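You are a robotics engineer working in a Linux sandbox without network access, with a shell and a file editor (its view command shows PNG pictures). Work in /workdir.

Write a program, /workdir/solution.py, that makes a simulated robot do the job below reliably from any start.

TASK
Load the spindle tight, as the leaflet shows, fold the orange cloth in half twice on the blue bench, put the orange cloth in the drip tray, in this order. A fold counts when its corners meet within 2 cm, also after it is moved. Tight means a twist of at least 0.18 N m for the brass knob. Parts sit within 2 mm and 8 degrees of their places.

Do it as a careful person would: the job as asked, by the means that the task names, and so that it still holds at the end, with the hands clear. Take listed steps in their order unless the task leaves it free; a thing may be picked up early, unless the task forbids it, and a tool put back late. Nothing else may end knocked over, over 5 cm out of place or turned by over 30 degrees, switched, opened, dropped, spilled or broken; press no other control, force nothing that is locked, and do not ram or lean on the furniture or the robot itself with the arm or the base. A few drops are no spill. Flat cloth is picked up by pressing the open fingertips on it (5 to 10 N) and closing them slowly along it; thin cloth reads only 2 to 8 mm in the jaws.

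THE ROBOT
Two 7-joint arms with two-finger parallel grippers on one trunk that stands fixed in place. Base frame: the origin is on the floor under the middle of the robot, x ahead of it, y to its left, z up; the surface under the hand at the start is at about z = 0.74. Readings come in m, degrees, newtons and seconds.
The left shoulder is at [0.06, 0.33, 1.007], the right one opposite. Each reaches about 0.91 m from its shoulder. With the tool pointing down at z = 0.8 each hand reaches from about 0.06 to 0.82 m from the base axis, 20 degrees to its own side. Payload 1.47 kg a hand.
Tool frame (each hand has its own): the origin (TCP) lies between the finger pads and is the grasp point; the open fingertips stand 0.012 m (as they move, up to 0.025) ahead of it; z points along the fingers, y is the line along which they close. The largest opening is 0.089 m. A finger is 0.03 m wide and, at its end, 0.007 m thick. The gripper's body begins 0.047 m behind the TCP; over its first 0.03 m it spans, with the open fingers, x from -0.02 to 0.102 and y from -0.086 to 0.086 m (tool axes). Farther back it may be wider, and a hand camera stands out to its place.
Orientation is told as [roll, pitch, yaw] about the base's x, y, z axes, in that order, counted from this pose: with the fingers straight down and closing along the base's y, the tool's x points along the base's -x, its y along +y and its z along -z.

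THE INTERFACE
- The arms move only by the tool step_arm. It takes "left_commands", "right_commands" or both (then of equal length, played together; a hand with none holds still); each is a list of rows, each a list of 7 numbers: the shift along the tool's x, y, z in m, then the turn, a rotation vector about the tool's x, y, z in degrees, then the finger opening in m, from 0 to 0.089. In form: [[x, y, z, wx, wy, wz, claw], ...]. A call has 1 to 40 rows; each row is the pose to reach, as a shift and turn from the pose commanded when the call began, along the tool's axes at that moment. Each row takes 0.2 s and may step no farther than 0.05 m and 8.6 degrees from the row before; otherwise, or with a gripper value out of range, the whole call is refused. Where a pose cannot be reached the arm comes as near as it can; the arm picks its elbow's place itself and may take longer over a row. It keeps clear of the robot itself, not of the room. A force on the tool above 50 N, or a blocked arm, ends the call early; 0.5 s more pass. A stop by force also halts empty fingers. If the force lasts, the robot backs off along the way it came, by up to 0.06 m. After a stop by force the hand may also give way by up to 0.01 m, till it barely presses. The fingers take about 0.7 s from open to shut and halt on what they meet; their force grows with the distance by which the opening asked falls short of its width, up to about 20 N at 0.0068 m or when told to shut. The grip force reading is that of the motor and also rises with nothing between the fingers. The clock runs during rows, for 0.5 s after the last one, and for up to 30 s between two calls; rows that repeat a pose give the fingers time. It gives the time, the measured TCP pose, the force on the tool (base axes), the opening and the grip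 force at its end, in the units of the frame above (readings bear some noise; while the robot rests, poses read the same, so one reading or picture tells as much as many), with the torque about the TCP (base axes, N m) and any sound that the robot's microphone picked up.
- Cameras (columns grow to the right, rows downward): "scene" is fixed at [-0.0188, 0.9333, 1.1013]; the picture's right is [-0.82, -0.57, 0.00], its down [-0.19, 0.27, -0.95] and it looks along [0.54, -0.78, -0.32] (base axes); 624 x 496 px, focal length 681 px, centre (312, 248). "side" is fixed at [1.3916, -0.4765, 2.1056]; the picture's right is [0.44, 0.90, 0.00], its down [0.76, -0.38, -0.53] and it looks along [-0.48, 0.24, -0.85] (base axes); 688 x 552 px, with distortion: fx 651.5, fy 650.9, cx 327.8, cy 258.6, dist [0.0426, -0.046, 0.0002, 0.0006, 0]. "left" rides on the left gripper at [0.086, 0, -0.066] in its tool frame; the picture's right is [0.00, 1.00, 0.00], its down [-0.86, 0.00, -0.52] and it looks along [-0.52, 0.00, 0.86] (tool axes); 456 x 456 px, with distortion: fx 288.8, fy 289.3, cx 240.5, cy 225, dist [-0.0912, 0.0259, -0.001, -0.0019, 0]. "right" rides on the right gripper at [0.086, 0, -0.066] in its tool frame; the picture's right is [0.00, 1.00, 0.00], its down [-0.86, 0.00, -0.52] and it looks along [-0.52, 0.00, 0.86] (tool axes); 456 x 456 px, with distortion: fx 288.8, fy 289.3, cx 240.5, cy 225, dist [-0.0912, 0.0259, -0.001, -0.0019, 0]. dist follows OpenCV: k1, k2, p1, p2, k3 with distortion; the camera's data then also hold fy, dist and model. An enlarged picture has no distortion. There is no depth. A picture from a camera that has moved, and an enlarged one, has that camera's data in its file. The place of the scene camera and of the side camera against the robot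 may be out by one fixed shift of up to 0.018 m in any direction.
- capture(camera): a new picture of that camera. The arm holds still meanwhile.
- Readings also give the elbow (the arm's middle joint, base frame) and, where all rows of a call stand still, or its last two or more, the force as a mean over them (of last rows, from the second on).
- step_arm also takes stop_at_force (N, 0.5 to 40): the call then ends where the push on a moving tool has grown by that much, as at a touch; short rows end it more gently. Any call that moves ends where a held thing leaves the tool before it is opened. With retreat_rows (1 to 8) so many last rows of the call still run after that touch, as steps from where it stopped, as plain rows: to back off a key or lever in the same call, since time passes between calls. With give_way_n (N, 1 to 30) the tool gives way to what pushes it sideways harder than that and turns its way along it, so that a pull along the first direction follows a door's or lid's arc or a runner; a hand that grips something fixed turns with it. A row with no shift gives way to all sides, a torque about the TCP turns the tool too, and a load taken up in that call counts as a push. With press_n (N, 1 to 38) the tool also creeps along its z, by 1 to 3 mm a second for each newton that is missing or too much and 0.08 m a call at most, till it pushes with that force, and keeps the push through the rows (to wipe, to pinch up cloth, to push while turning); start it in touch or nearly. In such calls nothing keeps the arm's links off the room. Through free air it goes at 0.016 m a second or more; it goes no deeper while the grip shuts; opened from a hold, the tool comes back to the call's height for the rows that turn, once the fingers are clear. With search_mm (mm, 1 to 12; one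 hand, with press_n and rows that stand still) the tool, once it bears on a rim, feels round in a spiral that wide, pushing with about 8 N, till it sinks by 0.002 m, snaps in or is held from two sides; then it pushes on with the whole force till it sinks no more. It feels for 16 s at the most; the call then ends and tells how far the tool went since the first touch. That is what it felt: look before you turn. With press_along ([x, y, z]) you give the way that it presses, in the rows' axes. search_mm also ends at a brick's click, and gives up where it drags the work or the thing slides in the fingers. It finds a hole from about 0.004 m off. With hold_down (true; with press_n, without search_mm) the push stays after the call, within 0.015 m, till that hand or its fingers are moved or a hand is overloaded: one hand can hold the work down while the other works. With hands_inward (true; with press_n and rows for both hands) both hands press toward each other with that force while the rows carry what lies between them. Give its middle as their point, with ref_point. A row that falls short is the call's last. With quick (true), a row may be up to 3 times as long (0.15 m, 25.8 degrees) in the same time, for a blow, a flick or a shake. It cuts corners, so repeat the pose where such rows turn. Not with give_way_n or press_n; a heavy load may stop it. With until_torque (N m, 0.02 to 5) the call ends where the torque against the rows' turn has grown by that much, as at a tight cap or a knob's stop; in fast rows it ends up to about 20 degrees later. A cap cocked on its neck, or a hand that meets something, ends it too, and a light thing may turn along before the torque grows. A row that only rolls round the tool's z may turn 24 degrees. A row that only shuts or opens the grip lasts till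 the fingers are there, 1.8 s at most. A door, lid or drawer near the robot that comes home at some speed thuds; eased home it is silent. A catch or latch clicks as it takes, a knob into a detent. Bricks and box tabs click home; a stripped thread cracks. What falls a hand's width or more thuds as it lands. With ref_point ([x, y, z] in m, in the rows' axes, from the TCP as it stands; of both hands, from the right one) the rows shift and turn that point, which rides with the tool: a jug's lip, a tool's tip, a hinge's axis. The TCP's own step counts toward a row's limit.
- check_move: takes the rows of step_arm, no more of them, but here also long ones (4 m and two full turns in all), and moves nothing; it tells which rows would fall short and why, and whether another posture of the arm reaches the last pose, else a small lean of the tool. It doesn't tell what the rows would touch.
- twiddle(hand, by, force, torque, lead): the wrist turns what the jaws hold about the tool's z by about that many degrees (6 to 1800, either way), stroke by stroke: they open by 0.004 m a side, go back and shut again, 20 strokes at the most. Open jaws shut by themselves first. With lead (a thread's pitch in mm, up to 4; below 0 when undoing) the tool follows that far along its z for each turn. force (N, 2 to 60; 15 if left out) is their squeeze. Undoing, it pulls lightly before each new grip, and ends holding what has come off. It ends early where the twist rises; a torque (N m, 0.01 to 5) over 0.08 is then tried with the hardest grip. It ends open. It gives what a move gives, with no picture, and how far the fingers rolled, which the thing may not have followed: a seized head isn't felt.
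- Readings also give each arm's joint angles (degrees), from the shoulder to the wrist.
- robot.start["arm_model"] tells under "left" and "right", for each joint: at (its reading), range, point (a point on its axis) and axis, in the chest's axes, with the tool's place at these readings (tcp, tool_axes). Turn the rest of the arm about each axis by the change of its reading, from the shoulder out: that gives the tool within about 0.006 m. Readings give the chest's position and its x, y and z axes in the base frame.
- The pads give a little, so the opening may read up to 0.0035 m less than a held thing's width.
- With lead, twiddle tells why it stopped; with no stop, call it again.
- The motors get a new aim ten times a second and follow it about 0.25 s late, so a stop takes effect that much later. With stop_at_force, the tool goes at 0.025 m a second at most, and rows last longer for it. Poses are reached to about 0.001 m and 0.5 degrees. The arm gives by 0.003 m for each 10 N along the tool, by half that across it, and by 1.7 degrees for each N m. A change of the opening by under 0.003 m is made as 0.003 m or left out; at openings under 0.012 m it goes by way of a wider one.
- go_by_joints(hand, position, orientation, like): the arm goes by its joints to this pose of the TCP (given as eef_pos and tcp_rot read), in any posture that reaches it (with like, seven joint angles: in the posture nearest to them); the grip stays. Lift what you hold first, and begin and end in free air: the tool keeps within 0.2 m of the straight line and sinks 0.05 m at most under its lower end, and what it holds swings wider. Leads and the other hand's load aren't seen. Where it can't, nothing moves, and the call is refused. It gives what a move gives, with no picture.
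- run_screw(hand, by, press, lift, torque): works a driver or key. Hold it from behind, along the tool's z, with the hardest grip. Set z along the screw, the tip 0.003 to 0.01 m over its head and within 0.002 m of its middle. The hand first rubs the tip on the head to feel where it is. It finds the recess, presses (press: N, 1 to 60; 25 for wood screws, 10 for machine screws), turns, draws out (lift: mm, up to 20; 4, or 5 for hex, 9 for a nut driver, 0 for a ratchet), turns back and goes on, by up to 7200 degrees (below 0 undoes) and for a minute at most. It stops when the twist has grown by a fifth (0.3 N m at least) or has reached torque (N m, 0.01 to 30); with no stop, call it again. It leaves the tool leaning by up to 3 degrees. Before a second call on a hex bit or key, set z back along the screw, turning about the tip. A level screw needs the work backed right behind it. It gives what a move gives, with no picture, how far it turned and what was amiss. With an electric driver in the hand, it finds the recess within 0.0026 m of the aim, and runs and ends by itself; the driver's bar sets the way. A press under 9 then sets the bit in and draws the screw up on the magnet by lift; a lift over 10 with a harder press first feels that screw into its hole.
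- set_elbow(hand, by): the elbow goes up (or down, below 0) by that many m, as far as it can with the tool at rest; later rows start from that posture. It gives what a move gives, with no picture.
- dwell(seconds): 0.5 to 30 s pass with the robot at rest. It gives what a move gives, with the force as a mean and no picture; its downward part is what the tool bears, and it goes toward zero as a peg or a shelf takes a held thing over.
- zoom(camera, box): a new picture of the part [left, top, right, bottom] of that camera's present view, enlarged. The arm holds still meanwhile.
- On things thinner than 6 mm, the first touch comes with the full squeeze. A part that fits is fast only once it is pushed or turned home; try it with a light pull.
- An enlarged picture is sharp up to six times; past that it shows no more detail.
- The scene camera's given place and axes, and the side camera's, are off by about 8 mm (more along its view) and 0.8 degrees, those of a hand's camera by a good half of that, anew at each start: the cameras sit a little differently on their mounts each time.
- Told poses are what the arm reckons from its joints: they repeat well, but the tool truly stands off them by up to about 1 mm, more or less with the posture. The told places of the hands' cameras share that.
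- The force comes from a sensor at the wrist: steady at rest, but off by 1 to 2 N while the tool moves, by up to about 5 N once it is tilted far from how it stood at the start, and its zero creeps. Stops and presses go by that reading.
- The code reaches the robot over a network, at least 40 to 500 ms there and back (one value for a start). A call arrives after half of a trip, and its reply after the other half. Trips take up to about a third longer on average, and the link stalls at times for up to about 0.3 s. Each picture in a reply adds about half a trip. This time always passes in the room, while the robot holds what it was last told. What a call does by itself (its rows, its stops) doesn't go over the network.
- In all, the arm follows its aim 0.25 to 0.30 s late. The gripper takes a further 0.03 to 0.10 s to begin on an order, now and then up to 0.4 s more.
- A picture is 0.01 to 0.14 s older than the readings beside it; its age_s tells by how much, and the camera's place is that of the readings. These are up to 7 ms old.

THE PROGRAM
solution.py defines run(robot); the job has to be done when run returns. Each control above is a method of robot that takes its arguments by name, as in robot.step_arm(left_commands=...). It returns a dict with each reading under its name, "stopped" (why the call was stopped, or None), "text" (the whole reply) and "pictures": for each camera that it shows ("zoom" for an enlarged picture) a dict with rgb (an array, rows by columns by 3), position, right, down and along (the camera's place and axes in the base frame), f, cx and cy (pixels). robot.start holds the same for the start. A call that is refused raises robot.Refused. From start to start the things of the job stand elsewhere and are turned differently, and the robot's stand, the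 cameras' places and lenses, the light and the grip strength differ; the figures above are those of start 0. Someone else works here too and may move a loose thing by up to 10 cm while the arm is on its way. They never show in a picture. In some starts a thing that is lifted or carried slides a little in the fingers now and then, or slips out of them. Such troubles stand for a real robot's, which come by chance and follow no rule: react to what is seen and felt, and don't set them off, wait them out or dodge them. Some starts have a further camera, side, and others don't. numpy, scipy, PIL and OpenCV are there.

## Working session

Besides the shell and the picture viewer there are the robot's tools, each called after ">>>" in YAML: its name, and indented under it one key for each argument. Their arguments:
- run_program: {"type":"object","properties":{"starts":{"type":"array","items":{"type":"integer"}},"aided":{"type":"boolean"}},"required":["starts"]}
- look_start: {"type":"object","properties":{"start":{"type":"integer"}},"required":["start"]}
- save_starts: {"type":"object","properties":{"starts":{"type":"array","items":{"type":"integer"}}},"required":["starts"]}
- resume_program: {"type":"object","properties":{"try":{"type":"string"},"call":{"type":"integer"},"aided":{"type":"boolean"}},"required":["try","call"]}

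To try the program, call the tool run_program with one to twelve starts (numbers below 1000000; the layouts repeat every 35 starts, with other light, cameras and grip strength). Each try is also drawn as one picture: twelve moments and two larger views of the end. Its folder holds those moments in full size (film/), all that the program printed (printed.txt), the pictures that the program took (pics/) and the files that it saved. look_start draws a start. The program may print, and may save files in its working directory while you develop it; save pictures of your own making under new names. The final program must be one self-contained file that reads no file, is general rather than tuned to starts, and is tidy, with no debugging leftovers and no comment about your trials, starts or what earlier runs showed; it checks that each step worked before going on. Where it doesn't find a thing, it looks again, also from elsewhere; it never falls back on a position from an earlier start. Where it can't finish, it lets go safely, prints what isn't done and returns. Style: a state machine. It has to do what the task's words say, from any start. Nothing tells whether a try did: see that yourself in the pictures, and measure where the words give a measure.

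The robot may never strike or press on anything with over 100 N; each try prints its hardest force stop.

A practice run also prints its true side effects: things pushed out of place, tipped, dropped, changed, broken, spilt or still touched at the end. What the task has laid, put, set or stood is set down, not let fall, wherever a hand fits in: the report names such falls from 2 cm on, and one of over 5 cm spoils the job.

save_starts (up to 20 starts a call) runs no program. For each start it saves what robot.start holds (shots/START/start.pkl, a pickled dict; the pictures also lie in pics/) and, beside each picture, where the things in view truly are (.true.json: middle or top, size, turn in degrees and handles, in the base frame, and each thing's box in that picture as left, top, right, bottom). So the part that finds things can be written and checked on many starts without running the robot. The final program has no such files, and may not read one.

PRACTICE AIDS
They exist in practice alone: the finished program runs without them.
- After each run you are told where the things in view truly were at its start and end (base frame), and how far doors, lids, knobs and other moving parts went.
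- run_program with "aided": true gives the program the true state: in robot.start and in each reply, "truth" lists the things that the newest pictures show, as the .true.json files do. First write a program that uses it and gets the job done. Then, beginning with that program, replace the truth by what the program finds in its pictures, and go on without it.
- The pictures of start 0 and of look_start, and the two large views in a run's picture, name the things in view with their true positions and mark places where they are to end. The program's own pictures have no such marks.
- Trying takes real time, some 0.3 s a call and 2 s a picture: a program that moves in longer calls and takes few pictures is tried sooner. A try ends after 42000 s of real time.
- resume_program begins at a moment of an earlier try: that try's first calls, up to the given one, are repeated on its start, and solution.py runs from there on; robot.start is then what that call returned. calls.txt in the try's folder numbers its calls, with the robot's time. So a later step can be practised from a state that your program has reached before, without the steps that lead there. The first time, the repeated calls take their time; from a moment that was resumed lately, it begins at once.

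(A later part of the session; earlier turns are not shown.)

```bash
cd /workdir && ls && wc -l src/*.py && cat src/a_core.py src/b_view.py
```

```text
__pycache__
bld
dbgs
dev
dump.py
dump.txt
dump2.py
last
lg
m_scene.png
mk
mk2
mont.py
montn.py
pics
rep
runs
shots
show.py
solution.py
src
start0
v.png
v1.png
  308 src/a_core.py
  112 src/b_view.py
   43 src/c_aided.py
  239 src/c_vision.py
  617 src/d_job.py
   70 src/old_b_view.py
  388 src/old_d_job.py
    5 src/s_cal.py
   82 src/z_dev.py
 1864 total
"""Loads the dipping spindle, folds the orange cloth twice and lays it in the drip tray.

Lengths are in metres, angles in degrees, places in the base frame unless said otherwise.
"""
from copy import copy
from functools import cached_property
from itertools import product
from typing import NamedTuple

import cv2
import numpy as np
from scipy.optimize import least_squares
from scipy.spatial.transform import Rotation

# ---------------------------------------------------------------------------------------------
# The things of the job
# ---------------------------------------------------------------------------------------------

LEFT, RIGHT = 'left', 'right'
UP = np.array([0.0, 0.0, 1.0])
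BENCH = 0.74
SHAFT_TIP = BENCH + 0.110
TRAVEL = SHAFT_TIP + 0.04           # fingertips at this height clear all but the leaflet
LEAFLET_WIDTH, LEAFLET_HEIGHT, LEAFLET_DEPTH, LEAFLET_LEAN = 0.42, 0.265, 0.2, 30.0
TRAY_SIDE, TRAY_HEIGHT = 0.225, 0.02
THREAD_PITCH_MM = 1.25
KNOB_NECK_RADIUS, KNOB_NECK_HEIGHT = 0.008, 0.009
CLOTH_SIDE = 0.292


class Kind(NamedTuple):
    """A round thing; `rings` are the radii of the round edges on its top when it stands."""
    name: str
    radius: float
    height: float
    rings: tuple


DISC = Kind('spindle', 0.035, 0.008, (0.035,))
SPACER = Kind('spacer', 0.008, 0.014, (0.0042, 0.0084))
LARGE = Kind('large stator', 0.024, 0.020, (0.0041, 0.0086))
MEDIUM = Kind('medium stator', 0.020, 0.017, (0.0041, 0.0086))
SMALL = Kind('small stator', 0.016, 0.015, (0.0041, 0.0086))
KNOB = Kind('knob', 0.013, 0.023, (0.0121,))
KINDS = (DISC, SPACER, LARGE, MEDIUM, SMALL, KNOB)
STACK = (SPACER, LARGE, SPACER, MEDIUM, SPACER, SMALL, KNOB)     # the leaflet's order


class Thing:
    """A round thing, where it was last seen, and the way its axis points from foot to top."""

    def __init__(self, kind, place, axis=UP):
        self.kind, self.place, self.axis = kind, at(place, BENCH), axis

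    @property
    def stands(self):
        return self.axis[2] > 0.5

    @property
    def height(self):
        return self.kind.height if self.axis[2] else 2 * self.kind.radius

    @property
    def centre(self):
        return self.place + UP * self.height / 2


class Hold(NamedTuple):
    """A part in the left hand: its foot in the tool's frame, and the lean that has that lowest."""
    kind: Kind
    width: float
    foot: np.ndarray
    lean: float


class Trouble(Exception):
    """A step did not work out."""


class Slipped(Trouble):
    """What a hand held has left its fingers."""


# ---------------------------------------------------------------------------------------------
# Geometry of the hand
# ---------------------------------------------------------------------------------------------

CAMERA_PLACE = np.array([0.086, 0.0, -0.066])
CAMERA_TILT = 31.1


def at(point, z):
    return np.array([point[0], point[1], z])


def unit(vector):
    return vector / np.linalg.norm(vector)


def heading(vector):
    return np.degrees(np.arctan2(vector[1], vector[0]))


def direction(angle):
    return np.array([np.cos(np.radians(angle)), np.sin(np.radians(angle)), 0.0])


def tool_axes(roll, pitch, yaw):
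    turn = Rotation.from_euler('xyz', [roll, pitch, yaw], degrees=True)
    return turn.as_matrix() @ np.diag([-1.0, 1.0, -1.0])


def finger_reach(width):
    """How far the fingertips stand ahead of the TCP; they swing on 55 mm links."""
    return np.sqrt(0.055 ** 2 - (width / 2 - 0.009) ** 2) - 0.030


class Pose(NamedTuple):
    """TCP and opening. At yaw 0 the camera is on the robot's side; lean tips the hand toward it."""
    point: np.ndarray
    yaw: float
    lean: float
    width: float

    @property
    def axes(self):
        return tool_axes(0.0, -self.lean, self.yaw)

    @classmethod
    def placing(cls, own, point, yaw, lean, width):
        """The pose that brings `own`, a point in the tool's frame, to `point`."""
        return cls(point - tool_axes(0.0, -lean, yaw) @ own, yaw, lean, width)

    @classmethod
    def tips(cls, point, yaw, lean, width):
        """The pose whose lowest fingertip edge is at `point`."""
        return cls.placing([0.012 * np.sign(lean), 0.0, finger_reach(width)], point, yaw, lean, width)

    def moved(self, shift):
        return self._replace(point=self.point + shift)

    def opened(self, width):
        return self._replace(width=width)

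    def toward(self, other, share):
        return Pose(*(a + (b - a) * share for a, b in zip(self, other)))

    def outline(self):
        """Points all over the hand, for clearance checks."""
        half, tip = self.width / 2, finger_reach(self.width)
        boxes = [((-0.015, 0.015), (half, half + 0.008), (tip - 0.012, tip)),
                 ((-0.015, 0.015), (half, half + 0.016), (tip - 0.040, tip - 0.012)),
                 ((-0.015, 0.015), (0.0, half + 0.030), (-0.047, tip - 0.040)),
                 ((-0.020, 0.020), (0.0, 0.080), (-0.077, -0.047)),
                 ((-0.040, 0.040), (0.0, 0.075), (-0.160, -0.077)),
                 ((-0.060, 0.090), (0.0, 0.020), (-0.140, -0.100)),
                 ((0.070, 0.105), (0.0, 0.015), (-0.100, -0.055)),
                 ((-0.045, 0.045), (0.045, 0.045), (-0.280, -0.160))]
        points = np.vstack([np.mgrid[tuple(slice(a, b, 1j * (2 + (b - a) // 0.009)) for a, b in box)]
                            .reshape(3, -1).T for box in boxes])
        return np.vstack([points, points * [1, -1, 1]]) @ self.axes.T + self.point


# ---------------------------------------------------------------------------------------------
# The arms
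# ---------------------------------------------------------------------------------------------

class Arms:
    """Plays paths of poses and keeps track of what each arm was last told."""

    def __init__(self, robot):
        self.robot, self.reply = robot, robot.start
        self.shoulder, self.aim, self.aim_axes = {}, {}, {}
        for hand in (LEFT, RIGHT):
            self.shoulder[hand] = np.add(robot.start['chest position'],
                                         robot.start['arm_model'][hand]['point'][0])
            self.aim[hand] = Pose(self.point(hand), 0.0, 0.0, min(self.width(hand), 0.089))
            self.take_reading(hand)

    def call(self, name, **arguments):
        try:
            reply = getattr(self.robot, name)(**arguments)
        except self.robot.Refused as refusal:
            raise Trouble(f'{name} was refused') from refusal
        if 'left_eef_pos' in reply:
            self.reply = reply
        return reply

    def point(self, hand):
        return np.array(self.reply[hand + '_eef_pos'], float)

    def axes(self, hand):
        return tool_axes(*self.reply[hand + '_tcp_rot'])

    def width(self, hand):
        return self.reply[hand + '_gripper_width']

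    def lift_force(self, hand):
        return self.reply[hand + '_wrist_force'][2]

    def azimuth(self, hand, point):
        return heading(np.subtract(point[:2], self.shoulder[hand][:2]))

    def wound(self, hand, pose):
        """The same pose, its yaw counted within the one full turn that the last joint allows."""
        stop = self.azimuth(hand, pose.point)
        return pose._replace(yaw=stop + (pose.yaw - stop) % 360)

    def reaches(self, hand, pose):
        """Whether the pose keeps off the stretched and the folded arm and the last joint's stops."""
        along = pose.axes[:, 2]
        flange = pose.point - 0.247 * along
        outward = direction(self.azimuth(hand, flange))
        wrist = flange - 0.076 * unit(outward - (outward @ along) * along)
        turn = (pose.yaw - self.azimuth(hand, pose.point)) % 360
        return 0.19 < np.linalg.norm(wrist - self.shoulder[hand]) < 0.638 and 14 < turn < 346

    def take_reading(self, hand):
        """Takes the measured pose for the commanded one."""
        old, axes = self.aim[hand], self.axes(hand)
        yaw = old.yaw + (heading(axes[:, 1]) - 90 - old.yaw + 180) % 360 - 180
        self.aim[hand], self.aim_axes[hand] = old._replace(point=self.point(hand), yaw=yaw), axes

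    def error(self, hand, pose):
        turn = Rotation.from_matrix(self.axes(hand).T @ pose.axes).magnitude()
        return np.linalg.norm(self.point(hand) - pose.point), np.degrees(turn)

    def play(self, paths, step=0.04, ramp=0, hold=0, **options):
        """Moves the hands through their waypoints together; returns why it stopped early, or None.

        A row covers `step` at most. With `ramp`, each leg takes so many rows and the fingers move
        evenly over them; `hold` repeats the last pose.
        """
        tracks = [{hand: self.aim[hand] for hand in paths}]
        for goals in zip(*paths.values()):
            legs = {hand: (tracks[-1][hand], goal) for hand, goal in zip(paths, goals)}
            count = int(np.ceil(max(max(np.linalg.norm(b.point - a.point) / step, ramp, 1,
                                        np.hypot(b.yaw - a.yaw, b.lean - a.lean) / 7.5)
                                    for a, b in legs.values())))
            tracks += [{hand: (a if ramp else a.opened(b.width)).toward(b, row / count)
                        for hand, (a, b) in legs.items()} for row in range(1, count + 1)]
        tracks = tracks[1:] + tracks[-1:] * hold
        turns = any(abs(row[hand].yaw - self.aim[hand].yaw) > 150 for row in tracks for hand in row)
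        size = 20 if turns else 40
        for first in range(0, len(tracks), size):
            stopped = self._send(tracks[first:first + size], options)
            if stopped:
                return stopped
        return None

    def _send(self, rows, options):
        commands = {}
        for hand in rows[0]:
            origin, back = self.aim[hand].point, self.aim_axes[hand].T
            commands[hand + '_commands'] = [
                [*(back @ (row[hand].point - origin)).tolist(),
                 *Rotation.from_matrix(back @ row[hand].axes).as_rotvec(degrees=True).tolist(),
                 float(row[hand].width)] for row in rows]
        stopped = self.call('step_arm', **commands, **options)['stopped']
        for hand in rows[0]:
            pose = rows[-1][hand]
            if stopped:
                pose = min((row[hand] for row in rows[::-1]),
                           key=lambda pose: np.dot(self.error(hand, pose), [1, 0.001]))
            if stopped or 'press_n' in options:
                pose = pose._replace(point=self.point(hand))
            self.aim[hand], self.aim_axes[hand] = pose, pose.axes
        return stopped

    def move(self, hand, *poses, **options):
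        return self.play({hand: poses}, **options)

    def sweep(self, paths, **options):
        """Plays paths that have to be run to their end."""
        stopped = self.play(paths, **options)
        if stopped:
            raise (Slipped if 'left the tool' in stopped else Trouble)(stopped)
        for hand, poses in paths.items():
            distance, turn = self.error(hand, poses[-1])
            if distance > 0.008 or turn > 3:
                self.take_reading(hand)
                raise Trouble(f'the {hand} arm fell short')

    def go(self, hand, *poses, **options):
        self.sweep({hand: poses}, **options)

    def settle(self, hand, pose):
        """Goes to a pose in free air and takes out what is left of the error."""
        self.go(hand, pose, hold=1)
        distance, turn = self.error(hand, pose)
        if distance > 0.0005 or turn > 0.5:
            self.take_reading(hand)
            self.go(hand, pose, hold=1)

    def grip(self, hand, width):
        for _ in range(3):
            if not self.move(hand, self.aim[hand].opened(width)):
                return

    def swing(self, hand, pose, wrist=80):
        """Goes by the joints to a pose high in free air, into the posture with the elbow up."""
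        pose = self.wound(hand, pose)
        azimuth = self.azimuth(hand, pose.point)
        like = [azimuth, 0, 0, 120, 0, wrist, np.clip(pose.yaw - azimuth - 180, -170, 170)]
        self.call('go_by_joints', hand=hand, position=pose.point.tolist(),
                  orientation=[0.0, float(-pose.lean), float((pose.yaw + 180) % 360 - 180)],
                  like=[float(angle) for angle in like])
        self.aim[hand], self.aim_axes[hand] = pose.opened(self.aim[hand].width), pose.axes


# ---------------------------------------------------------------------------------------------
# Pictures
# ---------------------------------------------------------------------------------------------

class View:
    """A picture with its camera; `fix` is the mount's error (shift, turn) in the camera's axes."""

    def __init__(self, picture, fix):
        self.picture = picture
        told = np.array([picture['right'], picture['down'], picture['along']], float).T
        self.centre = picture['position'] + told @ fix[:3]
        self.axes = told @ Rotation.from_rotvec(fix[3:]).as_matrix()
        self.focal = np.array([picture['f'], picture.get('fy', picture['f'])])
        self.middle = np.array([picture['cx'], picture['cy']])
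        self.bend = np.array(picture.get('dist', np.zeros(5)), float)

    def pixels(self, points):
        local = (points - self.centre) @ self.axes
        x, y = np.moveaxis(np.clip(local[..., :2] / np.maximum(local[..., 2:], 1e-6), -3, 3), -1, 0)
        k1, k2, p1, p2, k3 = self.bend
        r2 = x * x + y * y
        radial = 1 + r2 * (k1 + r2 * (k2 + r2 * k3))
        bent = np.stack([x * radial + 2 * p1 * x * y + p2 * (r2 + 2 * x * x),
                         y * radial + 2 * p2 * x * y + p1 * (r2 + 2 * y * y)], -1)
        return (bent * self.focal + self.middle).astype(np.float32)

    def sample(self, image, points, outside=0.0):
        """The image's values at a two-dimensional array of points."""
        return cv2.remap(image, self.pixels(points), None, cv2.INTER_LINEAR, borderValue=outside)

    def sight_line(self, point):
        return point + np.linspace(0, 1, 100)[:, None] * (self.centre - point)

    @cached_property
    def shade(self):
        return np.log(cv2.GaussianBlur(self.picture['rgb'].astype(np.float32), (0, 0), 0.7) + 8)

    @cached_property
    def tints(self):
        """Blueness, greenness and lightness, each counted from the bench's."""
        red, green, blue = np.moveaxis(self.shade, -1, 0)
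        tints = np.dstack([blue - red, green - red, (red + green + blue) / 3])
        lit = tints[tints[..., 2] >= min(np.log(45), np.median(tints[..., 2]))]
        bench = np.median(lit[lit[:, 0] > np.percentile(lit[:, 0], 90) - 0.12], axis=0)
        return np.moveaxis(tints - np.maximum(bench, np.float32([0.17, 0.1, 0])), -1, 0)

    @cached_property
    def bench(self):
        blue, green, light = self.tints
        return np.clip((blue + 0.22) / 0.12, 0, 1) * (light > -0.7) * (green < 0.15 + blue / 2)

    @cached_property
    def cloth(self):
        blue, green, light = self.tints
        size = int(self.focal[0] * 0.006 / (self.centre[2] - BENCH)) * 2 + 1
        orange = ((blue < -0.7) & (green < -0.42) & (light > -1.0)).astype(np.float32)
        return cv2.morphologyEx(orange, cv2.MORPH_OPEN, np.ones((size, size), np.uint8))

    @cached_property
    def clutter(self):
        """Whatever is neither bench nor cloth."""
        return 1 - np.maximum(self.bench, cv2.dilate(self.cloth, np.ones((3, 3), np.uint8)))


class Eyes:
    """The hand cameras."""

    def __init__(self, arms):
        self.arms = arms
        self.fix = {hand: np.zeros(6) for hand in (LEFT, RIGHT)}

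    def look(self, hand):
        return View(self.arms.call('capture', camera=hand)['pictures'][hand], self.fix[hand])

    def close_up(self, hand, point, size):
        """An enlarged picture of what lies within `size` of the point."""
        lens, axes = self.arms.robot.start['pictures'][hand], self.arms.axes(hand)
        sin, cos = np.sin(np.radians(CAMERA_TILT)), np.cos(np.radians(CAMERA_TILT))
        local = np.array([[0, 1, 0], [-cos, 0, -sin], [-sin, 0, cos]]) @ (
            axes.T @ (point - self.arms.point(hand)) - CAMERA_PLACE)
        middle = local[:2] / local[2] * lens['f'] + [lens['cx'], lens['cy']]
        half = min(lens['f'] * size / local[2], 220)
        middle = np.clip(middle, half, np.array(lens['rgb'].shape[1::-1]) - half)
        box = [int(round(value)) for value in (*(middle - half), *(middle + half))]
        return View(self.arms.call('zoom', camera=hand, box=box)['pictures']['zoom'], self.fix[hand])

    def calibrate(self, hand, sightings):
        """Fits the mount's error to (view, thing) sightings of one stator from several sides."""
        kind = sightings[0][1].kind
        level, rings = BENCH + kind.height, []
        for view, thing in sightings:
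            for radius in kind.rings:
                edge = trace_ring(view, at(thing.place, level), radius)
                rings.append((view.picture, (edge - view.centre) @ view.axes, radius))

        def misfit(guess):
            fix, centre, terms = guess[:6], guess[6:], []
            for picture, rays, radius in rings:
                view = View(picture, fix)
                rays = rays @ view.axes.T
                edge = view.centre + rays * (level - view.centre[2]) / rays[:, 2:]
                terms.append((np.hypot(*(edge[:, :2] - centre).T) - radius) / 0.0005)
            return np.concatenate(terms + [fix[:3] / 0.02, fix[3:] / 0.02])

        fit = least_squares(misfit, np.r_[self.fix[hand], sightings[-1][1].place[:2]],
                            loss='soft_l1', x_scale=0.001)
        if np.median(np.abs(fit.fun)) > 1:
            raise Trouble('the sightings do not agree')
        self.fix[hand] = fit.x[:6]
        return at(fit.x[6:], BENCH)
```

```bash
cd /workdir && cat src/c_vision.py
```

```text
# ---------------------------------------------------------------------------------------------
# Finding round things
# ---------------------------------------------------------------------------------------------

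def grid(middle, half, step, yaw=0.0):
    """A level square of points; its first index runs along the heading `yaw`."""
    ticks = np.arange(-round(half / step), round(half / step) + 1) * step
    return middle + ticks[:, None, None] * direction(yaw) + ticks[:, None] * direction(yaw + 90)


def band(inner, outer):
    """Weights that average over a ring of so many cells, and each cell's bearing from its middle."""
    ticks = np.arange(-int(outer + 1), int(outer + 1) + 1)
    cells = np.add.outer(ticks, 1j * ticks)
    weights = np.clip(np.minimum(np.abs(cells) - inner, outer - np.abs(cells)) + 0.5, 0, 1)
    return weights / weights.sum(), np.angle(cells)


def peak(score):
    return np.unravel_index(score.argmax(), score.shape)


def footprints(view, kind, points, step):
    """How well a standing thing of this kind at each point would fill its outline, and no more."""
    solid = np.minimum(*(view.sample(view.clutter, points + UP * share * kind.height, 0.5)
                         for share in (0.4, 1.0)))
    radius, gap = kind.radius / step, 0.001 / step
    whole, rim, round_it = (cv2.filter2D(solid, -1, band(inner, outer)[0]) for inner, outer in (
        (-1, radius - gap), (radius - 4 * gap, radius - gap), (radius + 1.5 * gap, radius + 4.5 * gap)))
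    return np.minimum(whole, rim) - round_it


def trace_ring(view, centre, radius, reach=0.001):
    """The points of the sharpest edge near a level circle."""
    rays = np.array([direction(angle) for angle in range(0, 360, 5)])
    offsets = np.linspace(-reach, reach, 33)
    colours = np.exp(view.sample(view.shade, centre + rays[:, None] * (radius + offsets)[:, None]))
    steep = np.linalg.norm(np.gradient(colours, axis=1), axis=2)
    best = steep.max(1)
    weights = np.maximum(steep - 0.6 * best[:, None], 1e-9)
    edge = centre + rays * (radius + weights @ offsets / weights.sum(1))[:, None]
    return edge[best >= 0.3 * np.median(best)]


def find_rings(view, radii, centre, reach):
    """The middle of level concentric edges within `reach` of `centre`, and how clear they are."""
    step = 0.0003 + 0.005 * radii[-1]
    points = grid(centre, radii[-1] + reach + 4 * step, step)
    along, across = np.gradient(cv2.GaussianBlur(view.sample(view.shade, points), (0, 0), 1), axis=(0, 1))
    edges = ((along + 1j * across) ** 2).mean(-1)       # squared, so either polarity counts
    edges /= np.abs(edges) + 0.02 ** 2
    score = 0
    for radius in radii:
        weights, bearing = band(radius / step - 1, radius / step + 1)
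        score += (cv2.filter2D(edges.real, -1, weights * np.cos(2 * bearing))
                  + cv2.filter2D(edges.imag, -1, weights * np.sin(2 * bearing))) / len(radii)
    score[np.linalg.norm(points - centre, axis=2) > reach] = 0
    centre = points[peak(score)]
    edge = [trace_ring(view, centre, radius)[:, :2] for radius in radii]
    fit = least_squares(lambda x: np.concatenate([np.hypot(*(ring - x[:2]).T) - radius * x[2]
                                                  for ring, radius in zip(edge, radii)]),
                        [*centre[:2], 1.0], loss='soft_l1', f_scale=1e-4, x_scale=[1e-3, 1e-3, 0.1])
    return at(fit.x, centre[2]), score.max()


def find_standing(view, kind, guess, reach=0.012):
    """The thing of this kind that stands on one of its ends near `guess`, or None."""
    top = at(guess, BENCH + kind.height)
    if kind is KNOB:
        centre, score = find_rings(view, (SPACER.rings[0], KNOB_NECK_RADIUS), top, reach + 0.005)
        if score > 0.4:
            return Thing(kind, centre, -UP)
    centre, score = find_rings(view, kind.rings, top, reach)
    return Thing(kind, centre) if score > 0.4 else None


def silhouette(view, thing, points, step):
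    """The cells of the grid `points` that a lying thing hides."""
    kind, turn = thing.kind, np.linspace(0, 2 * np.pi, 32)[:, None]
    rim = np.cos(turn) * np.cross(UP, thing.axis) + np.sin(turn) * UP
    neck = KNOB_NECK_HEIGHT if kind is KNOB else 0.0
    mask = np.zeros(points.shape[:2], np.uint8)
    for radius, ends in ((kind.radius, (neck, kind.height)), (KNOB_NECK_RADIUS, (0.0, neck))):
        rays = np.vstack([thing.centre + thing.axis * (end - kind.height / 2) + radius * rim
                          for end in ends]) - view.centre
        cast = view.centre + rays * (points[0, 0, 2] - view.centre[2]) / rays[:, 2:]
        cells = np.round((cast - points[0, 0])[:, 1::-1] / step * 16).astype(np.int32)
        cv2.fillConvexPoly(mask, cv2.convexHull(cells), 1, shift=4)
    return mask


def find_lying(view, kinds, guess, reach=0.012):
    """The thing of one of these kinds that lies on its side near `guess`, or None."""
    step, fits = 0.0004, []
    for kind in kinds:
        middle = at(guess, BENCH + kind.radius)
        points = grid(middle, 1.7 * kind.radius + 0.004, step)
        clutter = view.sample(view.clutter, grid(middle, 1.7 * kind.radius + 0.004 + reach, step), 0.5)
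        for yaw in range(0, 360 if kind is KNOB else 180, 5):
            mask = silhouette(view, Thing(kind, guess, direction(yaw)), points, step)
            inner, outer = mask - cv2.erode(mask, None, iterations=4), cv2.dilate(mask, None, iterations=4) - mask
            weights = (mask / mask.sum() + inner / inner.sum()) / 2 - outer / outer.sum()
            score = cv2.matchTemplate(clutter, weights.astype(np.float32), cv2.TM_CCORR)
            shift = (np.array(peak(score)) - (len(score) - 1) / 2) * step
            fits.append((score.max(), Thing(kind, guess + at(shift, 0), direction(yaw))))
    score, thing = max(fits, key=lambda fit: fit[0])
    return thing if score > 0.6 else None


def identify(view, guess):
    """The thing that a close-up shows near `guess`, or None."""
    points, fits = grid(guess, 0.055, 0.0006), []
    for kind in KINDS:
        score = footprints(view, kind, points, 0.0006)
        score[np.linalg.norm(points - guess, axis=2) > 0.012] = 0
        fits.append((score.max(), kind, points[peak(score)]))
    for score, kind, place in sorted(fits, key=lambda fit: -fit[0]):
        thing = find_standing(view, kind, place, 0.005) if score > 0.35 else None
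        if thing:
            return thing
    return find_lying(view, set(STACK), guess)


def find_spots(view, middle, half):
    """The places within `half` of `middle` where something round seems to be, the clearest first."""
    points, spots = grid(middle, half, 0.002), []
    scores = np.array([footprints(view, kind, points, 0.002) for kind in KINDS])
    while scores.max() > 0.48:
        which, *cell = peak(scores)
        spots.append(points[tuple(cell)])
        for score, kind in zip(scores, KINDS):
            score[np.linalg.norm(points - spots[-1], axis=2) < KINDS[which].radius + 0.8 * kind.radius] = 0
    return spots


# ---------------------------------------------------------------------------------------------
# Finding the leaflet, the cloth and the tray
# ---------------------------------------------------------------------------------------------

class Leaflet(NamedTuple):
    """The middle of the leaflet's front edge on the bench, and the level way that it leans."""
    place: np.ndarray
    yaw: float

    def distance(self, points):
        side, depth, height = np.array([direction(self.yaw + 90), direction(self.yaw), UP]) @ (
            points - self.place).T
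        lean = np.radians(LEAFLET_LEAN)
        return np.max([height * np.sin(lean) - depth * np.cos(lean), depth - LEAFLET_DEPTH,
                       np.abs(side) - LEAFLET_WIDTH / 2, height - LEAFLET_HEIGHT], axis=0).min()


def best_turned(score_of, middle, half, step, yaws):
    """The score, place and yaw of the highest peak of `score_of` over turned grids."""
    fits = []
    for yaw in yaws:
        points = grid(middle, half, step, yaw)
        score = score_of(points)
        fits.append((score.max(), points[peak(score)], yaw))
    return max(fits, key=lambda fit: fit[0])


def find_leaflet(view, middle):
    """Looks for a long straight edge with the bench before it and white paper behind it."""
    paper, step = view.clutter * (view.tints[2] > -0.1), 0.003

    def score_of(points):
        edge = np.roll(view.sample(paper, points), -1, 0) * np.roll(view.sample(view.bench, points), 1, 0)
        return cv2.blur(edge, (round(LEAFLET_WIDTH / step), 1), borderType=cv2.BORDER_CONSTANT)

    score, place, yaw = best_turned(score_of, middle, 0.36, step, np.arange(-40.0, 41.0))
    return Leaflet(place, yaw) if score > 0.35 else None


def find_tray(view, middle):
    """The tray's middle on the bench and its yaw, or None."""
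    step = 0.003
    inner, outer = (2 * round(side / step / 2) + 1 for side in (TRAY_SIDE - 0.004, TRAY_SIDE + 0.03))

    def score_of(points):
        clutter = view.sample(view.clutter, points, 0.5)
        round_it = (cv2.boxFilter(clutter, -1, (outer, outer), normalize=False)
                    - cv2.boxFilter(clutter, -1, (inner, inner), normalize=False))
        return (cv2.blur(view.sample(1 - view.bench, points, 0.5), (inner, inner))
                - round_it / (outer ** 2 - inner ** 2))

    score, place, yaw = best_turned(score_of, at(middle, BENCH + TRAY_HEIGHT), 0.33, step,
                                    np.arange(-45.0, 45.0, 1.5))
    return (at(place, BENCH), yaw) if score > 0.55 else None


class Cloth(NamedTuple):
    """The rectangle that the cloth covers; `yaw` is the heading of its length, roughly ahead."""
    middle: np.ndarray
    yaw: float
    length: float
    width: float

    @property
    def ahead(self):
        return direction(self.yaw)

    @property
    def left(self):
        return direction(self.yaw + 90)

    def measures(self, length, width):
        """Whether it covers these shares of its side."""
        excess = np.array([self.length - length * CLOTH_SIDE, self.width - width * CLOTH_SIDE])
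        return -0.02 < excess.min() and excess.max() < 0.025


def find_cloth(view, middle, thickness=0.002):
    """The cloth within sight, or None."""
    step = 0.0015
    points = grid(at(middle, BENCH + thickness), 0.42, step)
    mask = (view.sample(view.cloth, points) > 0.5).astype(np.uint8)
    outlines = cv2.findContours(mask, cv2.RETR_EXTERNAL, cv2.CHAIN_APPROX_NONE)[0]
    outline = max(outlines, key=cv2.contourArea, default=None)
    if outline is None or cv2.contourArea(outline) * step ** 2 < 0.004:
        return None
    edge = points[outline[:, 0, 1], outline[:, 0, 0]]
    yaw = (45 - cv2.minAreaRect(outline)[2]) % 90 - 45
    axes = np.array([direction(yaw), direction(yaw + 90), UP])
    low, high = np.percentile(edge @ axes.T, [8, 92], axis=0)
    return Cloth(at((low + high) / 2 @ axes, BENCH), yaw, *(high - low + step)[:2])


def lies_as_seen(view, cloth, margin):
    """Whether a picture from close by agrees with where the cloth was seen."""
    step = 0.003
    points = grid(at(view.centre, BENCH + 0.002), 0.21, step)
    outside = np.maximum(np.abs((points - cloth.middle) @ cloth.ahead) - cloth.length / 2,
                         np.abs((points - cloth.middle) @ cloth.left) - cloth.width / 2)
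    wrong = (view.sample(view.cloth, points)[outside > margin].sum()
             + view.sample(view.bench, points)[outside < -margin].sum())
    return wrong * step ** 2 < 0.001
```

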